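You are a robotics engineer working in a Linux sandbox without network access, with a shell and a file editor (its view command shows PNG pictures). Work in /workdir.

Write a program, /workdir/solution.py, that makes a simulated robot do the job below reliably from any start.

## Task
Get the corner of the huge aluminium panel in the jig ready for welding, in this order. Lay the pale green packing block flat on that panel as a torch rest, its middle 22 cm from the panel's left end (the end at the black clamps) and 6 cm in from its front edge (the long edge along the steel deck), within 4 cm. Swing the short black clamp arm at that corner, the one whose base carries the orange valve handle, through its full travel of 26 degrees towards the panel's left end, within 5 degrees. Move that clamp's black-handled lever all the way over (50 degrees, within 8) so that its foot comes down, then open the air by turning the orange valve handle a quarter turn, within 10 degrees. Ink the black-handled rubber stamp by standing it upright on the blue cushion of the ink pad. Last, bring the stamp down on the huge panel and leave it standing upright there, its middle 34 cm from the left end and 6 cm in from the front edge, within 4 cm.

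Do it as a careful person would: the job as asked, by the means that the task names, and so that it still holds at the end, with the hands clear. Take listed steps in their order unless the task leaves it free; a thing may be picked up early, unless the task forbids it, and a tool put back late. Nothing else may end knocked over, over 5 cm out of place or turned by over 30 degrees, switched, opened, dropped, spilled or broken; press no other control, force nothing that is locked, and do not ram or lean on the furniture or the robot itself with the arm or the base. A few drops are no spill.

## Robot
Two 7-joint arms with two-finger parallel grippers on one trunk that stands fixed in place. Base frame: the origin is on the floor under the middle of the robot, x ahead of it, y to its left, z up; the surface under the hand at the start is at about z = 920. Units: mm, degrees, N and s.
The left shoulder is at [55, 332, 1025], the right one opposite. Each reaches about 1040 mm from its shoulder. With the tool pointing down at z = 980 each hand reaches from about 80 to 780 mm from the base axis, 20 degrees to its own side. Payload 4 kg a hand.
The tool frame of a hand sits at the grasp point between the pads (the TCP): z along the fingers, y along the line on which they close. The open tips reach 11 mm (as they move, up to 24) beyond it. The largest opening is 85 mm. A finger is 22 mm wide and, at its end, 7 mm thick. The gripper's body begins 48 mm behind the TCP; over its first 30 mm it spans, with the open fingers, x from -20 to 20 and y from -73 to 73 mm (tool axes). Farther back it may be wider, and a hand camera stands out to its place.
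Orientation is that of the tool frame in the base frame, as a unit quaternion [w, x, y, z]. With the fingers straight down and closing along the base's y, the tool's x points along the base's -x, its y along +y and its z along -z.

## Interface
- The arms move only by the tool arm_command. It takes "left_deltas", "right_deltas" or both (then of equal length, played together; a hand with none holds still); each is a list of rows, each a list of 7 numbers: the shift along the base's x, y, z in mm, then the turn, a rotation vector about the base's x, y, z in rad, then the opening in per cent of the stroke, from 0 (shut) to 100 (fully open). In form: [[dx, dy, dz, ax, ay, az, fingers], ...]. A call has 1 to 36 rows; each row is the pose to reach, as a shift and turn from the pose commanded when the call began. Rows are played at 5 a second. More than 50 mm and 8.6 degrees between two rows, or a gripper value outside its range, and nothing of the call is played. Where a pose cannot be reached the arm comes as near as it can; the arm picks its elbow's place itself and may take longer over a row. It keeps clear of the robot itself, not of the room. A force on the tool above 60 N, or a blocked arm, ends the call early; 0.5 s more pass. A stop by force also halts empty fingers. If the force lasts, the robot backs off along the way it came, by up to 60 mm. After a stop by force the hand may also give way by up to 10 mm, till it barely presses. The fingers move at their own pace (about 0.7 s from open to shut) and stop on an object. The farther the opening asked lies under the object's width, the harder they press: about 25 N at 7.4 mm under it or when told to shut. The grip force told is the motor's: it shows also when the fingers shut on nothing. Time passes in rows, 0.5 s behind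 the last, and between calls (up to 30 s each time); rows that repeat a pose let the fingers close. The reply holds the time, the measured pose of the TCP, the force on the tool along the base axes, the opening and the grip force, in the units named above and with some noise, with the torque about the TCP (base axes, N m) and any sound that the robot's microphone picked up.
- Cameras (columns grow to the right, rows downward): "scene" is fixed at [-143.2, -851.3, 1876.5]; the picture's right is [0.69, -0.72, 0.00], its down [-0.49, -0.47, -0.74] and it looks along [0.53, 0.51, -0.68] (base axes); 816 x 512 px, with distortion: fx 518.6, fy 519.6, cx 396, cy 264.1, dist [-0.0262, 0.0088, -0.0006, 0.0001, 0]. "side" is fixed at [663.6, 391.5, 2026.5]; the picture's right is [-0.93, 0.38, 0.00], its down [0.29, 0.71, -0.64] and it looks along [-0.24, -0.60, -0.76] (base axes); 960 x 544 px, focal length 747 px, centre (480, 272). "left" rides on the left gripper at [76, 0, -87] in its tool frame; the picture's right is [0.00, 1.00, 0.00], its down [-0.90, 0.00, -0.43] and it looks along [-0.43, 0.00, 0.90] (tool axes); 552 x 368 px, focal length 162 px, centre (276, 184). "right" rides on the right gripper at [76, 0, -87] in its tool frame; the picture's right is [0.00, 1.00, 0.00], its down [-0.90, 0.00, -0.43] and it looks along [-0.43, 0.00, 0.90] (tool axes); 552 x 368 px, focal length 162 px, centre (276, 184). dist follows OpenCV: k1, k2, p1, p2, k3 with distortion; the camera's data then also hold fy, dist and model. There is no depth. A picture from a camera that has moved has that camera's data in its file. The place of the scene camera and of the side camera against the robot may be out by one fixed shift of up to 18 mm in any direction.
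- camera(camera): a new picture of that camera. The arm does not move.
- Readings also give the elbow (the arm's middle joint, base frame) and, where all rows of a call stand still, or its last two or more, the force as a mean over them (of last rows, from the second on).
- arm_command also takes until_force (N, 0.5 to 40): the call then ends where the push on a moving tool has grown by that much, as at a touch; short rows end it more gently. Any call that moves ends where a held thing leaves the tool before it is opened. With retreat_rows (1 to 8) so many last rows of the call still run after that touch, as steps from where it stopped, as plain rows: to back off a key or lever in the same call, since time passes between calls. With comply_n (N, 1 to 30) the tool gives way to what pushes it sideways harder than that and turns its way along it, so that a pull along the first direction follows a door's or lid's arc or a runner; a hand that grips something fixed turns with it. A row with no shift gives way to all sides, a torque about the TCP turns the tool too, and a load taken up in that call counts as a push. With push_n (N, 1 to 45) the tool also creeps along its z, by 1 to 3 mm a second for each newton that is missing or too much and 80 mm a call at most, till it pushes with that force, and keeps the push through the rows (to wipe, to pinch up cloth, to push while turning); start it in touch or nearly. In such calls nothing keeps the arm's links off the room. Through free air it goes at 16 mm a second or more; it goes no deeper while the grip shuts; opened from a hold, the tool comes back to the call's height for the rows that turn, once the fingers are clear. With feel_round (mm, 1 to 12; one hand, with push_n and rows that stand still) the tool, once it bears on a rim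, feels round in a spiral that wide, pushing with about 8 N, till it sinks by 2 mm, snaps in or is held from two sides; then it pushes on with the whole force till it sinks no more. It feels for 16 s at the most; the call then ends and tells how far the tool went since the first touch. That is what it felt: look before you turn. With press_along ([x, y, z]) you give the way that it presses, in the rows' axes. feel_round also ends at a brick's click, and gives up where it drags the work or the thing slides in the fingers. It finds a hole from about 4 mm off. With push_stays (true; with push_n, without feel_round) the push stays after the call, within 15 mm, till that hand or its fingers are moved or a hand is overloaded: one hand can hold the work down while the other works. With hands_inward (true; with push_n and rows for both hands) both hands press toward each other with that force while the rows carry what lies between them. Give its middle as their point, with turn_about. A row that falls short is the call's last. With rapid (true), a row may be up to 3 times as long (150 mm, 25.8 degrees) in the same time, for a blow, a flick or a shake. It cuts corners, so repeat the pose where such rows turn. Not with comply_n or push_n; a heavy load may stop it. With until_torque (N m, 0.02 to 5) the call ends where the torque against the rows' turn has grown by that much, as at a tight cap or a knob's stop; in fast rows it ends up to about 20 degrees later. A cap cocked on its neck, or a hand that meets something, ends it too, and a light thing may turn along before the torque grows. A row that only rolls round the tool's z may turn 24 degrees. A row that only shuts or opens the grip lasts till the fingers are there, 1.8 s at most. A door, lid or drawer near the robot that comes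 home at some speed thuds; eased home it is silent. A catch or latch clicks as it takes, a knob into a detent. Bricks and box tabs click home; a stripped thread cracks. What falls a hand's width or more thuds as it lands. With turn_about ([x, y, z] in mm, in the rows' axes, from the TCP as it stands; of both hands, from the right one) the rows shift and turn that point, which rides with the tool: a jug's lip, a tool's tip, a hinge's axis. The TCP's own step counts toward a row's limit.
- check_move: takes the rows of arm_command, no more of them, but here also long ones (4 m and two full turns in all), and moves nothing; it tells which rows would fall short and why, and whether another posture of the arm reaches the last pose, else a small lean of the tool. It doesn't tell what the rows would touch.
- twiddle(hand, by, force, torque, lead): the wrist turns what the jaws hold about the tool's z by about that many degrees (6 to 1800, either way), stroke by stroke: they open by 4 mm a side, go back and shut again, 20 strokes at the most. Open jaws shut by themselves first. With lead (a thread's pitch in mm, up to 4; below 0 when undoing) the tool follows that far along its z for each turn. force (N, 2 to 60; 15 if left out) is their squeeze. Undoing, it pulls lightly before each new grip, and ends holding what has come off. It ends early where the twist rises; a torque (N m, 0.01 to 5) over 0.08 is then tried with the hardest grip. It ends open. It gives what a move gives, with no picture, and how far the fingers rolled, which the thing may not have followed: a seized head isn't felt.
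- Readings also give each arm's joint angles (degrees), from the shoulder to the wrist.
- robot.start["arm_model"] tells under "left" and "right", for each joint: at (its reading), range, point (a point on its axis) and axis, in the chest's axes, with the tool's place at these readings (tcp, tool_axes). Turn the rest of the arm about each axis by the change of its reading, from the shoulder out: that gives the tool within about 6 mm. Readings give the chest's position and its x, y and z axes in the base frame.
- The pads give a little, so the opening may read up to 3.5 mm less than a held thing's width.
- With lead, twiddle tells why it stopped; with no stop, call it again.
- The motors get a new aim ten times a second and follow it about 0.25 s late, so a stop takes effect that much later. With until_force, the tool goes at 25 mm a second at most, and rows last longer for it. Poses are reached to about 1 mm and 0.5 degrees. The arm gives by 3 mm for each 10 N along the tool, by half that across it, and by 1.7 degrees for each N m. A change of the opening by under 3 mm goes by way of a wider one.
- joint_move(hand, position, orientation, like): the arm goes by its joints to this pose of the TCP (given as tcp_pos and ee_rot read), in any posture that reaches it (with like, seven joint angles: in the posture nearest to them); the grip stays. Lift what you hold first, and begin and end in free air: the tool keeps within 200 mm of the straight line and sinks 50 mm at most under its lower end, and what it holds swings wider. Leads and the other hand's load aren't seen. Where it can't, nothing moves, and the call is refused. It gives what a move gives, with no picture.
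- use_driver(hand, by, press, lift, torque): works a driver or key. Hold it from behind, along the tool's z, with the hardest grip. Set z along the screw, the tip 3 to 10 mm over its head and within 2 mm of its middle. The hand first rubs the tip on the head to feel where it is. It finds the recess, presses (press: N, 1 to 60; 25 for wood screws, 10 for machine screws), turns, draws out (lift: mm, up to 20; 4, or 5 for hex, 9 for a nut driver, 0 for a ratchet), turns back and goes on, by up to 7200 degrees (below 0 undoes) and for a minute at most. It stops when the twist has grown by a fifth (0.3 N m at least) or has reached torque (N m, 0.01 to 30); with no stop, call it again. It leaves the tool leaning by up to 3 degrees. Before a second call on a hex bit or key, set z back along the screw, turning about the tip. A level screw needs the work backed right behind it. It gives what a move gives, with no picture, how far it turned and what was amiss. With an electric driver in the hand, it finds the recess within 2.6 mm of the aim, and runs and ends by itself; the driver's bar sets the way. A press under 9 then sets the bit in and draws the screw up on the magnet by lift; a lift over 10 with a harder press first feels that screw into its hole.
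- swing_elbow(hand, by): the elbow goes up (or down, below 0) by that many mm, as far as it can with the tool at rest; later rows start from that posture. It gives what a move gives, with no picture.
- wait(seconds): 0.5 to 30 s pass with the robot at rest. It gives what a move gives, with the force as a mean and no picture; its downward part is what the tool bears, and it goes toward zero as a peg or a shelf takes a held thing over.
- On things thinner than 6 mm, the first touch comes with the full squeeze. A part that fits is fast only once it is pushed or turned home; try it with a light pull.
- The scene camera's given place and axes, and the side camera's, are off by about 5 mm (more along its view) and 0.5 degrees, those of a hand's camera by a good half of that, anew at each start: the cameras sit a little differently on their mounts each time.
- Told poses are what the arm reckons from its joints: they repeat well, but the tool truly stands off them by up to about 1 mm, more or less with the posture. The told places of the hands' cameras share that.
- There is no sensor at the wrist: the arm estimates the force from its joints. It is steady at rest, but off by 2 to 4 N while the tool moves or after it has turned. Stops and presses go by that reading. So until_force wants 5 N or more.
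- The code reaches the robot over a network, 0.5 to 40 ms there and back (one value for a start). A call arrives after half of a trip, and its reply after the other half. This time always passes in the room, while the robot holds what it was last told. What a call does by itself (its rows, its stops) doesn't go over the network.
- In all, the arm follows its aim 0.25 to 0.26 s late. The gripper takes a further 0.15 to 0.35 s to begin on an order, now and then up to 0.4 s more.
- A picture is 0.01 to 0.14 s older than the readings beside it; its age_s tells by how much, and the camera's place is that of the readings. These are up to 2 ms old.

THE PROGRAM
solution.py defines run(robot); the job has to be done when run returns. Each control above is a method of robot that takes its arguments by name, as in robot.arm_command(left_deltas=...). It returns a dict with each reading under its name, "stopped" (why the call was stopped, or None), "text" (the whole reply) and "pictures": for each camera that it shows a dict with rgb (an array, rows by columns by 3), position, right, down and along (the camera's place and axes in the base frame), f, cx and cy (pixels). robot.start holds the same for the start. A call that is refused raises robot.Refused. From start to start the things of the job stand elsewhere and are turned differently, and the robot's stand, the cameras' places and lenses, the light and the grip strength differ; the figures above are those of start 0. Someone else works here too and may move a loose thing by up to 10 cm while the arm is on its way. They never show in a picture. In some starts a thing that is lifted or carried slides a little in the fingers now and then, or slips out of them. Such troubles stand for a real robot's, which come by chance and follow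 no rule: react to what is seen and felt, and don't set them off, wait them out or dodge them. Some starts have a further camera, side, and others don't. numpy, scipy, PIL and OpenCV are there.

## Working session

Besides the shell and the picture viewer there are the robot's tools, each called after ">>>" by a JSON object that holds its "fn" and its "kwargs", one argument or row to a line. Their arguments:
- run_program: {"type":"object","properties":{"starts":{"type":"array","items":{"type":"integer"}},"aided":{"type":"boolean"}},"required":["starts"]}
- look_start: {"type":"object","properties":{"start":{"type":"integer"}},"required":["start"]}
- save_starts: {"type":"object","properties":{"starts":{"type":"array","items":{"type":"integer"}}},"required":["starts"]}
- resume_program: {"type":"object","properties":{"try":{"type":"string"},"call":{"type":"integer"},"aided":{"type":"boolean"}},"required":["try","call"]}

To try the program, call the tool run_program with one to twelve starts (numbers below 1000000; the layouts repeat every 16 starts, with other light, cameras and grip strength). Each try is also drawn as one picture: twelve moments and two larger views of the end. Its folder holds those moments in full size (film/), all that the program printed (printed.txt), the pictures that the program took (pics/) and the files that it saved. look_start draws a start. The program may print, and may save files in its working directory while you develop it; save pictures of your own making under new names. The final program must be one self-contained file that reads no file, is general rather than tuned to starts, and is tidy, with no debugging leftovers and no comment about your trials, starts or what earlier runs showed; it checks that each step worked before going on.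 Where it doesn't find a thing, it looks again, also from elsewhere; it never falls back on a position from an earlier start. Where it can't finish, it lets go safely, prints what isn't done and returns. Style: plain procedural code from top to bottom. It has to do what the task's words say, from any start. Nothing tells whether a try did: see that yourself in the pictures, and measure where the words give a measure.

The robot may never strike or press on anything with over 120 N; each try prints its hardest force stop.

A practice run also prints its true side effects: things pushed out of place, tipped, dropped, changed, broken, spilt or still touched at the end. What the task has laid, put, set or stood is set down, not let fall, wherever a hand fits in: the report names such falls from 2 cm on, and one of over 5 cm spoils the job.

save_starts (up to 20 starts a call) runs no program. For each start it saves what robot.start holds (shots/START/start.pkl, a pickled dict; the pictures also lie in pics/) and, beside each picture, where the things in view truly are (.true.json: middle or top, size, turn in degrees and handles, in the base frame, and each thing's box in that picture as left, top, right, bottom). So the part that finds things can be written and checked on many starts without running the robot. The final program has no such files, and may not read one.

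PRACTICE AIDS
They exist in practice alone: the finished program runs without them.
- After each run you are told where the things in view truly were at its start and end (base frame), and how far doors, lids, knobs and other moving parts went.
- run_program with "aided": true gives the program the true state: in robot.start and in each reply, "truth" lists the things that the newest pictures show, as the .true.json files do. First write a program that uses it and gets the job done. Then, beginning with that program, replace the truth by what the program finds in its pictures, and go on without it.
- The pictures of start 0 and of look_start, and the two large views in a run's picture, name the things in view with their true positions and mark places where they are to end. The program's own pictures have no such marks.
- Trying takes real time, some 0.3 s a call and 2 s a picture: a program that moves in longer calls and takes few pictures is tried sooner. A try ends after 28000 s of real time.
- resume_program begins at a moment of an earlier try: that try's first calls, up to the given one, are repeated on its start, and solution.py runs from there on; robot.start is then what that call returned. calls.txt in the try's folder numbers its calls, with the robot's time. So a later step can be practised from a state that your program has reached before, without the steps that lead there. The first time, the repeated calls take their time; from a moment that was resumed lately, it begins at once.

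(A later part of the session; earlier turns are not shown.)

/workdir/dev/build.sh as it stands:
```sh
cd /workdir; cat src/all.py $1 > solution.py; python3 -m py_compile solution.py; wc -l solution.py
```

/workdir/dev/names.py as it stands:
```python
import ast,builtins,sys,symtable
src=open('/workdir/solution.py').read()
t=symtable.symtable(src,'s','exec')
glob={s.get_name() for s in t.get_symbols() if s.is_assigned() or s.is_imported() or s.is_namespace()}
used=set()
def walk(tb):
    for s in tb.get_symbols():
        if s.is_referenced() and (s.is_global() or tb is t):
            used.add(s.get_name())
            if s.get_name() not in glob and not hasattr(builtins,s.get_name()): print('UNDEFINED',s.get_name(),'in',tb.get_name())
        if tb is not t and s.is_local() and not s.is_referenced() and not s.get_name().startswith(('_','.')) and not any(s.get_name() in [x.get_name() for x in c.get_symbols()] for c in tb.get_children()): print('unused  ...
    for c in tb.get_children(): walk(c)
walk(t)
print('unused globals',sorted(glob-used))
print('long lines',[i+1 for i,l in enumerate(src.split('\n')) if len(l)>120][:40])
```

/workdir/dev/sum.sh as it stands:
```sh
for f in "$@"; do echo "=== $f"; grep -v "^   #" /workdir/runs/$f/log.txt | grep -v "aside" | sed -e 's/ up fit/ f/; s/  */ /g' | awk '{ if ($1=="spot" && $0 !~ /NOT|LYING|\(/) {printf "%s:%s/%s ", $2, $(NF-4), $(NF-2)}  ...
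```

>>> {"fn": "run_program", "kwargs": {
  "starts": [112,133,116,123],
  "aided": true
}}

```text
start 112: the program ran to its end; ended at 249 s after 139 calls; force stops 0; side effects: none; picture: runs/029_start112/film.png
truly, at the start (base frame, mm): packing block middle [313.0, -569.0, 928.0], turned -161.0 degrees; large aluminium panel middle [1700.0, -1700.0, 895.0], turned -90.0 degrees; front short clamp arm middle [514.0, -240.0, 1123.0], turned to -26.0 degrees (shut 0.0, open -26.0); front short clamp lever middle [628.0, -343.0, 1215.0], turned to 0.0 degrees (shut 0.0, open 50.0); orange air valve lever middle [365.0, -153.0, 1111.0], turned to 0.0 degrees (shut 0.0, open 90.0); rubber stamp middle [470.0, -544.0, 957.0], turned 176.0 degrees; ink pad top [445.0, -776.0, 934.0], turned -31.0 degrees; front long clamp arm middle [448.0, 249.0, 1099.0], turned to 0.0 degrees (shut 0.0, open -55.0); front long clamp lever middle [484.0, 588.0, 1233.0], turned to 0.0 degrees (shut 0.0, open 70.0); front short clamp foot middle [687.0, -335.0, 1007.0], slid to 0.0 (shut 0.0, open 44.0); front long clamp foot middle [448.0, 683.0, 1005.0], slid to 0.0 (shut 0.0, open 44.0)
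truly, at the end (base frame, mm): packing block middle [724.0, -416.0, 951.0], turned -120.0 degrees; large aluminium panel middle [1700.0, -1700.0, 895.0], turned -90.0 degrees; front short clamp arm middle [514.0, -240.0, 1123.0], turned to -26.0 degrees (shut 0.0, open -26.0); front short clamp lever middle [628.0, -343.0, 1215.0], turned to 0.0 degrees (shut 0.0, open 50.0); orange air valve lever middle [365.0, -153.0, 1111.0], turned to 0.0 degrees (shut 0.0, open 90.0); rubber stamp middle [447.0, -776.0, 971.0], turned 149.0 degrees; ink pad top [445.0, -776.0, 934.0], turned -31.0 degrees; ink pad middle [464.0, -745.0, 928.0], turned -31.0 degrees; front long clamp arm middle [448.0, 249.0, 1099.0], turned to 0.0 degrees (shut 0.0, open -55.0); front long clamp lever middle [484.0, 588.0, 1233.0], turned to 0.0 degrees (shut 0.0, open 70.0); aluminium test panel middle [500.0, -1040.0, 931.0], turned -94.0 degrees; front long clamp foot middle [448.0, 683.0, 1005.0], slid to 0.0 (shut 0.0, open 44.0); aluminium test panel middle [290.0, -1060.0, 931.0], turned -87.0 degrees; front short clamp foot middle [687.0, -335.0, 1007.0], slid to 0.0 (shut 0.0, open 44.0)
truly, parts that move: front short clamp arm turns from 0 (shut) to -26 (open) degrees: -26 at the start, -26 to -26 on the way, -26 at the end; front short clamp lever turns from 0 (shut) to 50 (open) degrees: 0 at the start, 0 to 0 on the way, 0 at the end; orange air valve lever turns from 0 (shut) to 90 (open) degrees: 0 at the start, 0 to 0 on the way, 0 at the end; front long clamp arm turns from 0 (shut) to -55 (open) degrees: 0 at the start, 0 to 0 on the way, 0 at the end; front long clamp lever turns from 0 (shut) to 70 (open) degrees: 0 at the start, 0 to 0 on the way, 0 at the end; front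 short clamp foot slides from 0 (shut) to 44 (open) mm: 0 at the start, 0 to 0 on the way, 0 at the end; front long clamp foot slides from 0 (shut) to 44 (open) mm: 0 at the start, 0 to 0 on the way, 0 at the end
Done: find the jig
Done: lay the packing block on the panel
toppled (100, -450) -40 -> [ 129. -474.  934.] -128.0 89 call 54
  recovered True
toppled (50, -420) -30 -> [  85. -438.  934.] -118.0 89 call 101
  recovered True
Not done: swing the short clamp arm; move the clamp's lever over; open the air valve; ink the stamp; stand the stamp on the panel; confirm that block and stamp are in place

start 133: the program ran to its end; ended at 254 s after 125 calls; force stops 0; side effects: none; picture: runs/029_start133/film.png
truly, at the start (base frame, mm): packing block middle [305.0, -575.0, 928.0], turned -77.0 degrees; large aluminium panel middle [1650.0, -1700.0, 895.0], turned -90.0 degrees; front short clamp arm middle [464.0, -240.0, 1123.0], turned to -26.0 degrees (shut 0.0, open -26.0); front short clamp lever middle [578.0, -343.0, 1215.0], turned to 0.0 degrees (shut 0.0, open 50.0); orange air valve lever middle [315.0, -153.0, 1111.0], turned to 0.0 degrees (shut 0.0, open 90.0); rubber stamp middle [399.0, -566.0, 957.0], turned -159.0 degrees; ink pad top [251.0, -735.0, 934.0], turned -171.0 degrees; front long clamp arm middle [398.0, 249.0, 1099.0], turned to 0.0 degrees (shut 0.0, open -55.0); ink pad middle [256.0, -771.0, 928.0], turned -171.0 degrees; front long clamp foot middle [398.0, 683.0, 1005.0], slid to 0.0 (shut 0.0, open 44.0); wire brush middle [9.0, -984.0, 940.0], turned -90.0 degrees
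truly, at the end (base frame, mm): packing block middle [670.0, -420.0, 951.0], turned -91.0 degrees; large aluminium panel middle [1650.0, -1700.0, 895.0], turned -90.0 degrees; front short clamp arm middle [464.0, -240.0, 1123.0], turned to -26.0 degrees (shut 0.0, open -26.0); front short clamp lever middle [578.0, -343.0, 1215.0], turned to 0.0 degrees (shut 0.0, open 50.0); orange air valve lever middle [315.0, -153.0, 1111.0], turned to 0.0 degrees (shut 0.0, open 90.0); rubber stamp middle [670.0, -540.0, 980.0], turned 150.0 degrees; ink pad top [251.0, -735.0, 934.0], turned -171.0 degrees; front long clamp arm middle [398.0, 249.0, 1099.0], turned to 0.0 degrees (shut 0.0, open -55.0); front short clamp foot middle [637.0, -335.0, 1007.0], slid to 0.0 (shut 0.0, open 44.0); front long clamp foot middle [398.0, 683.0, 1005.0], slid to 0.0 (shut 0.0, open 44.0); ink pad middle [256.0, -771.0, 928.0], turned -171.0 degrees
truly, parts that move: front short clamp arm turns from 0 (shut) to -26 (open) degrees: -26 at the start, -26 to -26 on the way, -26 at the end; front short clamp lever turns from 0 (shut) to 50 (open) degrees: 0 at the start, 0 to 0 on the way, 0 at the end; orange air valve lever turns from 0 (shut) to 90 (open) degrees: 0 at the start, 0 to 0 on the way, 0 at the end; front long clamp arm turns from 0 (shut) to -55 (open) degrees: 0 at the start, 0 to 0 on the way, 0 at the end; front long clamp foot slides from 0 (shut) to 44 (open) mm: 0 at the start, 0 to 0 on the way, 0 at the end; front short clamp foot slides from 0 (shut) to 44 (open) mm: 0 at the start, 0 to 0 on the way, 0 at the end
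Done: find the jig
Done: lay the packing block on the panel
toppled (262, -420) 10 -> [ 311. -413.  957.] -80.0 89 call 50
  recovered True
toppled (60, -430) -90 -> [  60. -470.  934.] 0.0 89 call 106
  recovered True
Not done: swing the short clamp arm; move the clamp's lever over; open the air valve; ink the stamp; stand the stamp on the panel; confirm that block and stamp are in place

start 116: the program ran to its end; ended at 318 s after 146 calls; force stops 0; side effects: none; picture: runs/029_start116/film.png
truly, at the start (base frame, mm): packing block middle [240.0, -574.0, 928.0], turned 8.0 degrees; large aluminium panel middle [1600.0, -1650.0, 895.0], turned -90.0 degrees; front short clamp arm middle [414.0, -190.0, 1123.0], turned to -26.0 degrees (shut 0.0, open -26.0); front short clamp lever middle [528.0, -293.0, 1215.0], turned to 0.0 degrees (shut 0.0, open 50.0); orange air valve lever middle [265.0, -103.0, 1111.0], turned to 0.0 degrees (shut 0.0, open 90.0); rubber stamp middle [372.0, -532.0, 957.0], turned -176.0 degrees; ink pad top [339.0, -735.0, 934.0], turned -111.0 degrees; front long clamp arm middle [348.0, 299.0, 1099.0], turned to 0.0 degrees (shut 0.0, open -55.0); ink pad middle [373.0, -748.0, 928.0], turned -111.0 degrees; front long clamp lever middle [384.0, 638.0, 1233.0], turned to 0.0 degrees (shut 0.0, open 70.0); wire brush middle [-41.0, -872.0, 940.0], turned -90.0 degrees; aluminium test panel middle [190.0, -1010.0, 931.0], turned -87.0 degrees; front long clamp foot middle [348.0, 733.0, 1005.0], slid to 0.0 (shut 0.0, open 44.0)
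truly, at the end (base frame, mm): packing block middle [624.0, -371.0, 951.0], turned 61.0 degrees; large aluminium panel middle [1600.0, -1650.0, 895.0], turned -90.0 degrees; front short clamp arm middle [414.0, -190.0, 1123.0], turned to -26.0 degrees (shut 0.0, open -26.0); front short clamp lever middle [528.0, -293.0, 1215.0], turned to 0.0 degrees (shut 0.0, open 50.0); orange air valve lever middle [265.0, -103.0, 1111.0], turned to 0.0 degrees (shut 0.0, open 90.0); rubber stamp middle [623.0, -491.0, 980.0], turned -30.0 degrees; ink pad top [339.0, -735.0, 934.0], turned -111.0 degrees; front long clamp arm middle [348.0, 299.0, 1099.0], turned to 0.0 degrees (shut 0.0, open -55.0); front short clamp foot middle [587.0, -285.0, 1007.0], slid to 0.0 (shut 0.0, open 44.0); ink pad middle [373.0, -748.0, 928.0], turned -111.0 degrees; front long clamp lever middle [384.0, 638.0, 1233.0], turned to 0.0 degrees (shut 0.0, open 70.0); front long clamp foot middle [348.0, 733.0, 1005.0], slid to 0.0 (shut 0.0, open 44.0)
truly, parts that move: front short clamp arm turns from 0 (shut) to -26 (open) degrees: -26 at the start, -26 to -26 on the way, -26 at the end; front short clamp lever turns from 0 (shut) to 50 (open) degrees: 0 at the start, 0 to 0 on the way, 0 at the end; orange air valve lever turns from 0 (shut) to 90 (open) degrees: 0 at the start, 0 to 0 on the way, 0 at the end; front long clamp arm turns from 0 (shut) to -55 (open) degrees: 0 at the start, 0 to 0 on the way, 0 at the end; front long clamp lever turns from 0 (shut) to 70 (open) degrees: 0 at the start, 0 to 0 on the way, 0 at the end; front long clamp foot slides from 0 (shut) to 44 (open) mm: 0 at the start, 0 to 0 on the way, 0 at the end; front short clamp foot slides from 0 (shut) to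 44 (open) mm: 0 at the start, 0 to 0 on the way, 0 at the end
Done: find the jig
Done: lay the packing block on the panel
toppled (280, -380) -55 -> [ 306. -421.  957.] -147.0 89 call 55
  recovered True
toppled (120, -420) 0 -> [ 160. -417.  934.] -88.0 89 call 129
  recovered True
Not done: swing the short clamp arm; move the clamp's lever over; open the air valve; ink the stamp; stand the stamp on the panel; confirm that block and stamp are in place

start 123: the program ran to its end; ended at 241 s after 120 calls; force stops 0; side effects: stamp on the floor; picture: runs/029_start123/film.png
truly, at the start (base frame, mm): packing block middle [361.0, -648.0, 928.0], turned -167.0 degrees; large aluminium panel middle [1700.0, -1700.0, 895.0], turned -90.0 degrees; front short clamp arm middle [514.0, -240.0, 1123.0], turned to -26.0 degrees (shut 0.0, open -26.0); front short clamp lever middle [628.0, -343.0, 1215.0], turned to 0.0 degrees (shut 0.0, open 50.0); orange air valve lever middle [365.0, -153.0, 1111.0], turned to 0.0 degrees (shut 0.0, open 90.0); rubber stamp middle [464.0, -599.0, 957.0], turned 10.0 degrees; ink pad top [304.0, -804.0, 934.0], turned -59.0 degrees; front long clamp arm middle [448.0, 249.0, 1099.0], turned to 0.0 degrees (shut 0.0, open -55.0); ink pad middle [335.0, -785.0, 928.0], turned -59.0 degrees; front long clamp lever middle [484.0, 588.0, 1233.0], turned to 0.0 degrees (shut 0.0, open 70.0); front long clamp foot middle [448.0, 683.0, 1005.0], slid to 0.0 (shut 0.0, open 44.0); wire brush middle [59.0, -989.0, 940.0], turned -90.0 degrees
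truly, at the end (base frame, mm): packing block middle [726.0, -426.0, 951.0], turned -120.0 degrees; large aluminium panel middle [1700.0, -1700.0, 895.0], turned -90.0 degrees; front short clamp arm middle [514.0, -240.0, 1123.0], turned to -26.0 degrees (shut 0.0, open -26.0); front short clamp lever middle [628.0, -343.0, 1215.0], turned to 0.0 degrees (shut 0.0, open 50.0); orange air valve lever middle [365.0, -153.0, 1111.0], turned to 0.0 degrees (shut 0.0, open 90.0); ink pad top [304.0, -804.0, 934.0], turned -59.0 degrees; front long clamp arm middle [448.0, 249.0, 1099.0], turned to 0.0 degrees (shut 0.0, open -55.0); ink pad middle [335.0, -785.0, 928.0], turned -59.0 degrees; front long clamp lever middle [484.0, 588.0, 1233.0], turned to 0.0 degrees (shut 0.0, open 70.0); aluminium test panel middle [290.0, -1060.0, 931.0], turned -87.0 degrees; front long clamp foot middle [448.0, 683.0, 1005.0], slid to 0.0 (shut 0.0, open 44.0); aluminium test panel middle [500.0, -1040.0, 931.0], turned -94.0 degrees; wire brush middle [59.0, -989.0, 940.0], turned -90.0 degrees
truly, parts that move: front short clamp arm turns from 0 (shut) to -26 (open) degrees: -26 at the start, -26 to -26 on the way, -26 at the end; front short clamp lever turns from 0 (shut) to 50 (open) degrees: 0 at the start, 0 to 0 on the way, 0 at the end; orange air valve lever turns from 0 (shut) to 90 (open) degrees: 0 at the start, 0 to 0 on the way, 0 at the end; front long clamp arm turns from 0 (shut) to -55 (open) degrees: 0 at the start, 0 to 0 on the way, 0 at the end; front long clamp lever turns from 0 (shut) to 70 (open) degrees: 0 at the start, 0 to 0 on the way, 0 at the end; front long clamp foot slides from 0 (shut) to 44 (open) mm: 0 at the start, 0 to 0 on the way, 0 at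 the end; front short clamp foot slides from 0 (shut) to 44 (open) mm: 0 at the start, 0 to 0 on the way, 0 at the end
Done: find the jig
Done: lay the packing block on the panel
toppled (90, -460) -13 -> [ 130. -468.  934.] 78.0 89 call 52
  recovered True
toppled (250, -420) 180 -> [ 200. -420.  945.] 91.0 114 call 100
  recovered False
Not done: swing the short clamp arm; move the clamp's lever over; open the air valve; ink the stamp; stand the stamp on the panel; confirm that block and stamp are in place
```

```bash
cd /workdir && sh dev/build.sh && wc -l solution.py && python3 dev/names.py | grep -v "unused local"; sh dev/sum.sh 029_start123 | tail -60
```

```text
1203 solution.py
1203 solution.py
unused globals ['run']
long lines []
mount [ 0.2 -1.6 3.6]
jig [ 443.5 -202. ] -0.48 score 47.4 err [ 4.5 -2. ]
block:0.91/2 rests_at block -> False
plan (1872, 15) lean 30
block:0.94/2 close_in block -> True
transfer block -> True
block:0.82/1 rests_at block -> True
put block -> True
spot stamp NOT SEEN ([464.0, -599.0, 957.0], 10.0, 0)
spot stamp [ 472. -616. 920.] 12 f 0.84 err 19 dyaw 2 ([464.0, -599.0, 957.0], 10.0, 0)
plan (168, 1) lean 0
hover -> True
stamp:0.87/1 rests_at stamp -> False
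plan (2016, 15) lean 0
stamp:0.83/0 close_in stamp -> True
transfer stamp -> True
stamp:0.82/1 rests_at stamp -> True
put stamp -> True
DROPPED
spot stamp [ 532. -664. 933.] 77 LYING fit 0.87 err 38 dyaw -1 ([570.0, -671.0, 934.0], 78.0, 89)
rests_at stamp -> False
plan (2304, 15) NONE
plan (9216, 15) lean 5
spot stamp [ 532. -663. 933.] 79 LYING fit 0.85 err 39 dyaw 1 ([570.0, -671.0, 934.0], 78.0, 89)
close_in stamp -> True
transfer stamp -> True
stamp:0.86/2 rests_at stamp -> True
put stamp -> True
stamp:0.86/3 rests_at stamp -> False
plan (2016, 15) lean 15
stamp:0.92/1 close_in stamp -> True
transfer stamp -> True
stamp:0.84/2 rests_at stamp -> True
put stamp -> True
DROPPED
spot stamp [ 673. -625. 933.] -91 LYING fit 0.69 err 33 dyaw -2 ([640.0, -624.0, 945.0], 91.0, 114)
rests_at stamp -> False
plan (2304, 15) lean 35
spot stamp NOT SEEN ([1172.0, -975.0, 65.0], 128.0, 126)
close_in stamp -> False
transfer stamp -> True
spot stamp NOT SEEN ([1140.0, -1006.0, 37.0], -168.0, 0)
spot stamp NOT SEEN ([1140.0, -1006.0, 37.0], -168.0, 0)
spot stamp NOT SEEN ([1140.0, -1006.0, 37.0], -168.0, 0)
plan (168, 1) lean 15
hover -> True
spot stamp NOT SEEN ([1140.0, -1006.0, 37.0], -168.0, 0)
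plan (168, 1) lean 15
hover -> True
spot stamp NOT SEEN ([1140.0, -1006.0, 37.0], -168.0, 0)
plan (168, 1) lean 15
hover -> True
spot stamp NOT SEEN ([1140.0, -1006.0, 37.0], -168.0, 0)
plan (168, 1) lean 15
hover -> True
spot stamp NOT SEEN ([1140.0, -1006.0, 37.0], -168.0, 0)
plan (168, 1) lean 15
hover -> True
spot stamp NOT SEEN ([1140.0, -1006.0, 37.0], -168.0, 0)
put stamp -> False
```

```bash
cd /workdir && sed -n 1,420p solution.py
```

```text
"""Gets the panel's corner ready for welding: block, clamp arm, lever, valve, ink, stamp.

The jig is located in the pictures, and one arm then does all the steps. Every motion is
planned against a simple model of the arm and the jig, and every step is checked by feel
and with the hand's camera. Lengths are in mm; poses are 4 x 4 matrices in the base frame.
"""
from itertools import product
from types import SimpleNamespace

import cv2
import numpy as np
from scipy.ndimage import map_coordinates
from scipy.spatial.transform import Rotation

X, Y, Z = np.eye(3)

# The jig's own frame: origin on the floor under the short clamp's pillar, x towards the
# panel, y towards the long clamp. A bar is (one end, other end, width, height), and may
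# add the radius of its upright edges.
DECK_Z = 920                      # top of the deck and of the beam
STRIP_Z = 943                     # top of the panel along its front edge
CARRY_Z = STRIP_Z + 19            # underside of a thing that is carried
PANEL_FRONT, PANEL_LEFT = 225, 0  # x of the panel's front edge, y of its left end
DECK_MIDDLE = (-30, -420, DECK_Z)  # of its part beside the clamp
DECK_FRONT = (90, -340, DECK_Z)    # a place on it that the hand gets at from any side
WORK_AREA = ((-330, 450), (-820, -150))  # x and y between which loose things are looked for
BLOCK_GOAL = (PANEL_FRONT + 60, PANEL_LEFT - 220, STRIP_Z)
STAMP_GOAL = (PANEL_FRONT + 60, PANEL_LEFT - 340, STRIP_Z)
SURFACE_BARS = [
    ((-3000, 0, 720), (3000, 0, 720), 6000, 400),       # the level of deck and beam
    ((225, -1540, 903), (2300, -1540, 903), 2910, 80),  # the panel's raised parts
]
CLUTTER_BARS = [
    ((-45, -2000, 915), (-45, -695, 915), 390, 56),     # test pieces on the deck
    ((-405, -1250, 925), (-405, -570, 925), 120, 76),   # brush and pads on the deck
]
FIXED_BARS = [
    ((0, -135, 920), (0, 305, 920), 200, 44),           # base plate
    ((0, -108, 970), (0, 270, 970), 178, 100),          # base
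    ((-47, 0, 1100), (47, 0, 1100), 94, 190, 47),       # short clamp's pillar
    ((-80, -80, 1100), (-10, -30, 1100), 36, 190),      # its hoses
    ((-90, 19, 1066), (-60, 19, 1066), 32, 112),        # valve body
    ((9, 121, 1100), (9, 215, 1100), 94, 190, 47),      # long clamp's pillar
    ((2, 160, 1110), (2, 330, 1110), 126, 200),         # its hoses
    ((9, 168, 1065), (9, 940, 1065), 86, 170),          # long clamp's arm
    ((9, 535, 1200), (9, 800, 1200), 130, 160),         # its cylinder
    ((45, 755, 1240), (45, 815, 1240), 28, 166),        # its lever
]
# Lines that run through black and through light parts of the jig.
DARK_LINES = [((x, -90, 1000), (x, 250, 1000)) for x in (-70, 70)] + [
    ((-70, -90, 950), (70, -90, 950)), ((0, 0, 1030), (0, 0, 1160)), ((9, 168, 1030), (9, 168, 1160)),
    ((9, 230, 1110), (9, 880, 1110)), ((60, -33, 1110), (240, -131, 1110))]
LIGHT_LINES = [((x, -250, 920), (x, 900, 920)) for x in (-125, 160)] + [
    ((-120, -170, 920), (160, -170, 920)), ((-300, -400, 920), (150, -400, 920)),
    ((290, -250, 943), (290, -650, 943)), ((-80, 350, 920), (-80, 900, 920))]
# Sharp edges of the jig, each with the direction of its lighter side.
JIG_EDGES = [
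    ((-100, -138, 920), (100, -138, 920), -Y), ((-88, -109, 932), (88, -109, 932), -Y),
    ((-100, -138, 920), (-100, 305, 920), -X), ((100, -138, 920), (100, 305, 920), X),
    ((-145, -300, 920), (-145, 100, 920), X), ((185, -700, 920), (185, -100, 920), -X),
    ((230, -700, 943), (230, -100, 943), X), ((-400, -302, 920), (-145, -302, 920), -Y),
    ((-145, -303, 920), (185, -303, 920), -Y), ((-145, -299, 920), (185, -299, 920), Y)]
# The short clamp arm, in its own frame: x along the arm from the pillar.
ARM_HEADING = -28.6
ARM_PUSH_POINTS = [(262, -50, 1108), (292, -50, 1098)]
ARM_BARS = [
    ((0, 0, 1132), (137, 0, 1132), 102, 204),           # cheeks
    ((120, 0, 1198), (200, 0, 1155), 86, 62),           # piston rod and links
    ((130, 0, 1096), (276, 0, 1096), 96, 102),          # body and nose
    ((262, 0, 1138), (324, 0, 1072), 84, 38),           # tip of the nose
    ((-18, 0, 1265), (131, 0, 1217), 66, 78),           # air cylinder
    ((35, 45, 1220), (100, 45, 1220), 60, 150),         # its hoses
    ((244, 0, 1022), (320, 0, 1022), 76, 72),           # foot
]
# The lever, in its own frame: origin on its axle, axes as the arm's while it is up.
LEVER_PIVOT = (199.5, -35.8, 1163)
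KNOB_NECK, KNOB_BALL = (41, 0, 61), (59, 0, 103)
LEVER_BARS = [((5, 0, 5), KNOB_NECK, 12, 12), (KNOB_NECK, KNOB_BALL, 17, 17), ((49, 0, 80), (63, 0, 115), 25, 25)]
# The valve handle, in its own frame: origin on its spindle, x along the handle.
VALVE_PIVOT = (-74, 19, 1112)
VALVE_BARS = [((0, 0, 0), (66, 0, 0), 19, 9)]

# How each moving part is worked: its travel and how far to feel for its end stop (degrees), the straight
# way in to it, the opening on that way and while moving it, its handle's width, the push that it may take.
PARTS = {
    "arm": SimpleNamespace(travel=26, beyond=4, way_in=45, opening=0, gap=0, width=0, push=22),
    "lever": SimpleNamespace(travel=50, beyond=7, way_in=55, opening=50, gap=0, width=24, push=18),
    "valve": SimpleNamespace(travel=90, beyond=12, way_in=35, opening=42, gap=22, width=19, push=15),
}

# Loose things, each in its own frame: origin in the middle of its underside, x along it. The bars
# enclose it. It looks like its slabs (colour, length, width, bottom, top) and balls (colour, height,
# radius); a halo stands for the lighter ground round a black knob. A rest is a way to lie: its pose
# on level ground, the degrees after which it looks alike, its likelihood, and its centre of mass
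# followed by the points that bear it.
UPRIGHT = SimpleNamespace(pose=np.eye(4), period=180, belief=1.0,
                          feet=[(0, 0, 0), (-28, -12, 0), (-28, 12, 0), (28, -12, 0), (28, 12, 0)])
TOPPLED = SimpleNamespace(pose=np.array([(1, 0, 0, 0), (0, 0, -1, 0), (0, 1, 0, 13), (0, 0, 0, 1)]), period=360,
                          belief=0.97, feet=[(0, 0, 30), (-28, 0, 10), (28, 0, 10), (0, 0, 60)])
THINGS = {
    "pad": SimpleNamespace(
        colours=["blue"], rests=[UPRIGHT], bars=[((-55, 0, 8), (55, 0, 8), 72, 16)],
        slabs=[("blue", 102, 64, 12, 14)], balls=[]),
    "block": SimpleNamespace(
        colours=["green"], rests=[UPRIGHT], bars=[((-36, 0, 8), (36, 0, 8), 40, 16)],
        slabs=[("green", 71, 39, 0, 4), ("green", 68, 34, 4, 10), ("green", 65, 29, 10, 16)], balls=[]),
    "stamp": SimpleNamespace(
        colours=["wood", "rubber"], rests=[UPRIGHT, TOPPLED],
        bars=[((-31, 0, 11), (31, 0, 11), 28, 22), ((-17, 0, 50), (17, 0, 50), 34, 56)],
        slabs=[("rubber", 58, 22, 0, 4), ("wood", 61, 25, 3, 18), ("label", 54, 26, 4, 17)],
        balls=[("black", 23, 6), ("black", 34, 6), ("black", 46, 8), ("black", 61, 14), ("halo", 61, 20)]),
}
LID_BARS = [((-55, 0, 8), (55, 0, 8), 216, 16)]  # the pad's lid lies open on one side or the other
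BLOCK_TOP, STAMP_KNOB, CUSHION_TOP = 16, 60, 14  # heights above the underside
NARROWEST_HOLD = 24                              # at a smaller opening, block or stamp has slipped out
# Hue, its spread and saturation. The stamp's rubber is red, or violet once it is inked.
COLOURS = {"green": (153, 25, 0.16), "wood": (28, 9, 0.45), "rubber": (307, 63, 0.55), "blue": (222, 12, 0.45),
           "orange": (12, 7, 0.6)}

# The robot: its mast and head as bars, its hand as balls (x, y, z, radius) in the tool frame.
TRUNK_BARS = [((-87, 0, 1100), (-23, 0, 1100), 64, 800), ((-125, 0, 1545), (75, 0, 1545), 230, 170)]
HAND_BALLS = [(0, 0, z, 42) for z in (-110, -140, -175, -210, -245, -280)] + [
    (0, -22, -72, 26), (0, 22, -72, 26), (0, -48, -88, 23), (0, 48, -88, 23),
    (-42, 0, -95, 20), (-42, 0, -118, 20), (80, 0, -98, 28), (55, 0, -120, 18),
    (60, -28, -162, 28), (60, 28, -162, 28)]
CAMERA_MOUNT = (76, 0, -87)       # the hand's camera in the tool frame
# The forearm as balls: share of the way from elbow to wrist, offset along the elbow's axis, radius.
FOREARM_BALLS = [(0, -15, 50), (0, 35, 50), (0.15, 25, 50), (0.3, 15, 49)] + [
    (share, 0, 47) for share in (0.44, 0.54, 0.64, 0.74, 0.85)]
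FULL_GAP = 85.0
LEAST_ROOM, PLENTY_OF_ROOM = 5, 25
BLOCKED = 2000                    # cost of a motion that can't be made


# ---------------------------------------------------------------- geometry

def unit(v):
    return v / np.linalg.norm(v, axis=-1, keepdims=True)


def shift(steps):
    poses = np.tile(np.eye(4), np.shape(steps)[:-1] + (1, 1))
    poses[..., :3, 3] = steps
    return poses


def spin(vectors):
    poses = shift(np.zeros(np.shape(vectors)))
    matrices = Rotation.from_rotvec(np.reshape(vectors, (-1, 3))).as_matrix()
    poses[..., :3, :3] = matrices.reshape(np.shape(vectors) + (3,))
    return poses


def turn(axis, degrees):
    return spin(np.multiply.outer(np.radians(degrees), axis))


def apply(poses, points):
    """Points (n, 3) carried by one pose or by an array of poses."""
    return np.asarray(points) @ np.swapaxes(poses[..., :3, :3], -1, -2) + poses[..., None, :3, 3]


def place(pose, point):
    return pose[:3, :3] @ point + pose[:3, 3]


def bearing(vectors):
    return np.degrees(np.arctan2(vectors[..., 1], vectors[..., 0]))


def heading(poses):
    return bearing(poses[..., 0])


def wrap(angle, period=360):
    return (angle + period / 2) % period - period / 2


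def difference(a, b):
    """Shift and rotation vector, in base axes, from the poses a to the poses b."""
    matrices = b[..., :3, :3] @ np.swapaxes(a[..., :3, :3], -1, -2)
    vectors = Rotation.from_matrix(matrices.reshape(-1, 3, 3)).as_rotvec()
    return b[..., :3, 3] - a[..., :3, 3], vectors.reshape(matrices.shape[:-1])


def moved(poses, steps, vectors):
    """Poses after a shift and a rotation, both in base axes."""
    origins = poses[..., :3, 3]
    return shift(origins + steps) @ spin(vectors) @ shift(-origins) @ poses


def between(a, b, shares):
    steps, vectors = difference(a, b)
    shares = np.asarray(shares)[..., None]
    return moved(a, shares * steps, shares * vectors)


def apart(a, b, radius=230):
    """Length of the way between poses; a turn counts as the arc that it makes at that radius."""
    steps, vectors = difference(a, b)
    return np.hypot(np.linalg.norm(steps, axis=-1), radius * np.linalg.norm(vectors, axis=-1))


def subdivided(path, longest):
    """The poses of a path after its first, with more between them where a leg is too long."""
    return np.concatenate([between(a, b, np.linspace(0, 1, int(apart(a, b, 60) / longest) + 2)[1:])
                           for a, b in zip(path, path[1:])])


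# ---------------------------------------------------------------- model of the room

def hinge_pose(cell, part, angle=None):
    """Frame of a moving part, that many degrees into its travel (default: as last seen)."""
    angle = cell.angles[part] if angle is None else angle
    if part == "arm":
        return cell.jig @ turn(Z, ARM_HEADING + angle)
    if part == "lever":
        return hinge_pose(cell, "arm") @ shift(LEVER_PIVOT) @ turn(Y, angle)
    return cell.jig @ shift(VALVE_PIVOT) @ turn(Z, 90 + angle)


def box_of(pose, one_end, other_end, width, height, radius=0):
    """A bar as (middle, axes, half sizes, radius of its upright edges) in the base frame."""
    a, b = apply(pose, [one_end, other_end])
    along = unit(b - a)
    across = unit(np.cross(pose[:3, 2], along))
    axes = np.column_stack([along, across, np.cross(along, across)])
    return (a + b) / 2, axes, np.array([np.linalg.norm(b - a), width, height]) / 2, radius


def obstacles(cell, without=(), **angles):
    """Boxes round all that the arm must miss, with moving parts at the given angles."""
    state = SimpleNamespace(jig=cell.jig, angles={**cell.angles, **angles})
    groups = {"surfaces": (cell.jig, SURFACE_BARS),
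              "clutter": (cell.jig, CLUTTER_BARS),
              "fixed": (cell.jig, FIXED_BARS),
              "arm": (hinge_pose(state, "arm"), ARM_BARS),
              "lever": (hinge_pose(state, "lever"), LEVER_BARS),
              "valve": (hinge_pose(state, "valve"), VALVE_BARS),
              "robot": (np.eye(4), TRUNK_BARS + idle_arm_bars(cell))}
    groups.update({name: (pose, THINGS[name].bars) for name, pose in cell.things.items()})
    if "pad" in cell.things:
        groups["lid"] = (cell.things["pad"], LID_BARS)
    return [box_of(pose, *bar) for name, (pose, bars) in groups.items() if name not in without for bar in bars]


def stage_of(cell, gap, held=(), touched=(), **angles):
    """The opening at some point of a motion, and what the hand and the fingers must miss there."""
    return SimpleNamespace(gap=gap, boxes=obstacles(cell, held, **angles),
                           finger_boxes=obstacles(cell, held + touched, **angles))


def idle_arm_bars(cell):
    hand = "left" if cell.hand == "right" else "right"
    tool, points, _ = forward(cell.arms[hand], joints(cell, hand)[None])
    shoulder, elbow, wrist = points[0, [1, 3, 5]]
    return [(shoulder, elbow, 150, 150), (elbow, wrist, 150, 150),
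            (place(tool[0], -370 * Z), place(tool[0], 30 * Z), 200, 200)]


def clearance(balls, boxes):
    """Least distance of balls (..., n, 4) from boxes with slightly rounded edges."""
    flat = np.ascontiguousarray(balls.reshape(-1, 4).T, dtype=np.float32)
    least = np.full(flat.shape[1], np.inf, np.float32)
    for middle, axes, half, radius in boxes:
        rounding = min(10.0, float(half.min()))
        corner = max(radius - rounding, 0)
        out = np.abs(np.float32(axes.T) @ flat[:3] - np.float32(middle @ axes)[:, None])
        out = np.maximum(out - np.float32(half - rounding - (corner, corner, 0))[:, None], 0) ** 2
        aside = np.maximum(np.sqrt(out[0] + out[1]) - corner, 0) ** 2
        least = np.minimum(least, np.sqrt(aside + out[2]) - rounding)
    return (least - flat[3]).reshape(balls.shape[:-1]).min(-1)


# ---------------------------------------------------------------- model of the arm

def read_arm(start, hand):
    model = start["arm_model"][hand]
    chest = shift(start["chest position"])
    chest[:3, :3] = np.transpose(start["chest axes"])
    tool = shift(model["tcp"])
    tool[:3, :3] = Rotation.from_matrix(np.transpose(model["tool_axes"])).as_matrix()
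    low, high = np.radians(model["range"]).T
    return SimpleNamespace(at=np.radians(model["at"]), low=low, high=high, tool=chest @ tool,
                           points=apply(chest, model["point"]),
                           axes=unit(np.array(model["axis"]) @ chest[:3, :3].T))


def forward(arm, q):
    """Tool poses, joint points and joint axes for the postures q (n, 7)."""
    pose = np.tile(np.eye(4), (len(q), 1, 1))
    points, axes = np.zeros((2, len(q), 7, 3))
    for j, (point, axis) in enumerate(zip(arm.points, arm.axes)):
        points[:, j] = pose[:, :3, :3] @ point + pose[:, :3, 3]
        axes[:, j] = pose[:, :3, :3] @ axis
        twist = np.zeros((4, 4))
        twist[:3] = np.column_stack([np.cross(np.eye(3), axis), np.cross(point, axis)])
        angle = (q[:, j] - arm.at[j])[:, None, None]
        pose = pose @ (np.eye(4) + np.sin(angle) * twist + (1 - np.cos(angle)) * (twist @ twist))
    return pose @ arm.tool, points, axes


def inverse(arm, targets, q, twists):
    """Postures that the arm takes from q for target poses close by, and which of them got there.
    The twists, where they aren't nan, are angles for the upper arm's own joint, which swings the elbow."""
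    steering = np.outer(np.isfinite(twists), (0, 0, 0.1, 0, 0, 0, 0))
    for _ in range(3):
        tool, points, axes = forward(arm, q)
        steps, vectors = difference(tool, targets)
        error = np.column_stack([steps / 300, vectors, steering[:, 2] * np.nan_to_num(twists - q[:, 2])])
        jacobian = np.dstack([np.cross(axes, tool[:, None, :3, 3] - points) / 300, axes, steering])
        square = np.swapaxes(jacobian, 1, 2) @ jacobian + 2e-4 * np.eye(7)
        change = (jacobian @ np.linalg.solve(square, error[..., None]))[..., 0]
        q = q + change / np.maximum(1, np.abs(change).max(1, keepdims=True) / 0.6)
    return q, np.linalg.norm(error[:, :6], axis=1) < 0.005


def tip_reach(gap):
    """How far the fingertips stand beyond the TCP at this opening."""
    return 24.4 - 13.4 * (max(gap - 10, 0) / 75) ** 2.2


def carried_balls(poses, balls):
    balls = np.array(balls, float)
    middles = apply(poses, balls[:, :3])
    return np.concatenate([middles, np.broadcast_to(balls[:, 3:], middles.shape[:-1] + (1,))], -1)


def finger_balls(gap):
    shape = [(x, 4, back, 7) for x, back in product((-5, 5), (5, 18, 31))] + [(0, 9, 46, 15), (0, 17, 62, 20)]
    return [(x, side * (gap / 2 + out), tip_reach(gap) - back, radius)
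            for side in (-1, 1) for x, out, back, radius in shape]


def hand_room(poses, stage):
    """Clearance of the hand and of the fingers, as (..., 2)."""
    return np.stack([clearance(carried_balls(poses, HAND_BALLS), stage.boxes),
                     clearance(carried_balls(poses, finger_balls(stage.gap)), stage.finger_boxes) + 3], -1)


def arm_room(arm, q, stage):
    """Clearance of the arm's links, and on a like scale the travel left to its joints, as (n, 2)."""
    tool, points, axes = forward(arm, q)
    shoulder, elbow, wrist = points[:, 1], points[:, 3], points[:, 5]
    links = [(shoulder + s * (elbow - shoulder), 54) for s in (0.3, 0.45, 0.6, 0.73, 0.86)]
    links += [(elbow + s * (wrist - elbow) + out * axes[:, 3], radius) for s, out, radius in FOREARM_BALLS]
    links += [(wrist + out * axes[:, 5], 45) for out in (-20, 20)]
    balls = np.stack([np.column_stack([p, np.full(len(q), radius)]) for p, radius in links], 1)
    hand = apply(tool, [(0, 0, 0), (30, 0, -110)])
    own = np.linalg.norm(points[:, :3, None] - hand[:, None], axis=-1).min((1, 2)) - 150
    left = np.degrees(np.minimum(q - arm.low, arm.high - q)) * (1, 2, 1, 1.2, 1, 2, 1.2)
    return np.column_stack([0.6 * np.minimum(clearance(balls, stage.boxes), own), left.min(1)])


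# ---------------------------------------------------------------- planning

def grips(rolls, pitches, tip_gap=None):
    """Tool poses that come down a frame's z onto its origin, rolled about z and pitched about
    the closing line. With tip_gap the fingertips' lowest edge is at the origin, else the pads."""
    roll, pitch = np.transpose(list(product(rolls, pitches)))
    contact = 6 * Z if tip_gap is None else tip_reach(tip_gap) * Z - np.outer(11 * np.sign(pitch), X)
    return turn(Z, roll) @ turn(Y, 180 + pitch) @ shift(-contact)


def lean(poses):
    """Degrees by which tool poses lean from pointing straight down."""
    return np.degrees(np.arccos(np.clip(-poses[..., 2, 2], -1, 1)))


def tightness(rooms):
    """Cost of having only so much room: none with plenty, prohibitive below the least."""
    lack = np.maximum(PLENTY_OF_ROOM - rooms, 0) / (PLENTY_OF_ROOM - LEAST_ROOM)
    return (30 * lack ** 2 + BLOCKED * lack * (lack > 1)).sum(-1)


def bowed_routes(here, goals, bows, rolls):
    """Smooth ways from here to each goal pose. Each has three bows, a shift and a turn apiece,
    along it, and may add a full roll of the tool in order to go round the other way."""
    s = np.linspace(0, 1, 25)[1:]
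    weights = np.column_stack([4 * s * (1 - s) ** 3, 6 * s ** 2 * (1 - s) ** 2, 4 * s ** 3 * (1 - s)])
    offsets = weights @ bows * np.minimum(apart(here, goals) / 250, 1)[:, None, None]
    routes = moved(between(here, goals[:, None], s), 200 * offsets[..., :3], 0.3 * offsets[..., 3:])
    return routes @ turn(Z, np.outer(rolls, s))


def rate_motions(cell, routes, twists, air, paths, stages):
    """Costs of going along each route, to end it with that twist of the upper arm, and of then
    following its path; and the postures on the way."""
    arm, here = cell.arms[cell.hand], tool_pose(cell)
    postures = [np.tile(joints(cell), (len(routes), 1))]
    # A route keeps extra room, except where it leaves a tight place or enters one.
    doubt = cell.doubt * np.array([1, 1, 0.6, 0])
    room_now = np.append(hand_room(here, air), arm_room(arm, postures[0][:1], air)) - doubt
    leaving = 0.15 * apart(here, routes)[..., None] + np.minimum(room_now - LEAST_ROOM - 2, 0)
    entering = 0.15 * apart(routes, routes[:, -1:])[..., None]
    extra = doubt + np.minimum(np.minimum(leaving, entering), (12, 12, 6, 0))
    rooms, stages = [], [air] * routes.shape[1] + stages
    twisting = [*np.linspace(postures[0][:, 2], twists, routes.shape[1] + 1)[1:]] + [twists + np.nan] * paths.shape[1]
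    for poses, twist, stage in zip(np.hstack([routes, paths]).swapaxes(0, 1), twisting, stages):
        q, reached = inverse(arm, poses, postures[-1], twist)
        postures.append(q)
        rooms.append(np.minimum(arm_room(arm, q, stage), np.where(reached, np.inf, 0)[:, None]))
    on_route, on_path = np.split(np.stack(rooms, 1), [routes.shape[1]], 1)
    route_costs, path_costs = (tight.max(1) + 2 * tight.mean(1) for tight in (
        tightness(np.dstack([hand_room(routes, air), on_route]) - extra), tightness(on_path)))
    route_costs += 0.02 * apart(routes[:, :-1], routes[:, 1:]).sum(1) + 25 * np.isfinite(twists)
    return route_costs, path_costs + (postures[-1][:, ::2] ** 2).sum(1), np.stack(postures[1:], 1)


def choose_motion(cell, paths, costs, stages, held=()):
    """Picks, from the tool paths (n, k, 4, 4) with their k stages, the best that the arm can get
    to and follow. Returns the route to its start, the postures on the way and the path, or None."""
    arm, random = cell.arms[cell.hand], cell.random
    wrists = apply(paths @ np.linalg.inv(arm.tool), arm.points[[5]])
    span = np.linalg.norm(arm.points[[3, 5]] - arm.points[[1, 3]], axis=1).sum()
    costs = costs + BLOCKED * (np.linalg.norm(wrists - arm.points[1], axis=-1).max((1, 2)) > span)
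    for k, stage in enumerate(stages):
        costs[costs < BLOCKED] += tightness(hand_room(paths[costs < BLOCKED, k], stage))
    order = np.argsort(costs)[:np.sum(costs < BLOCKED)]
    if not len(order):
```

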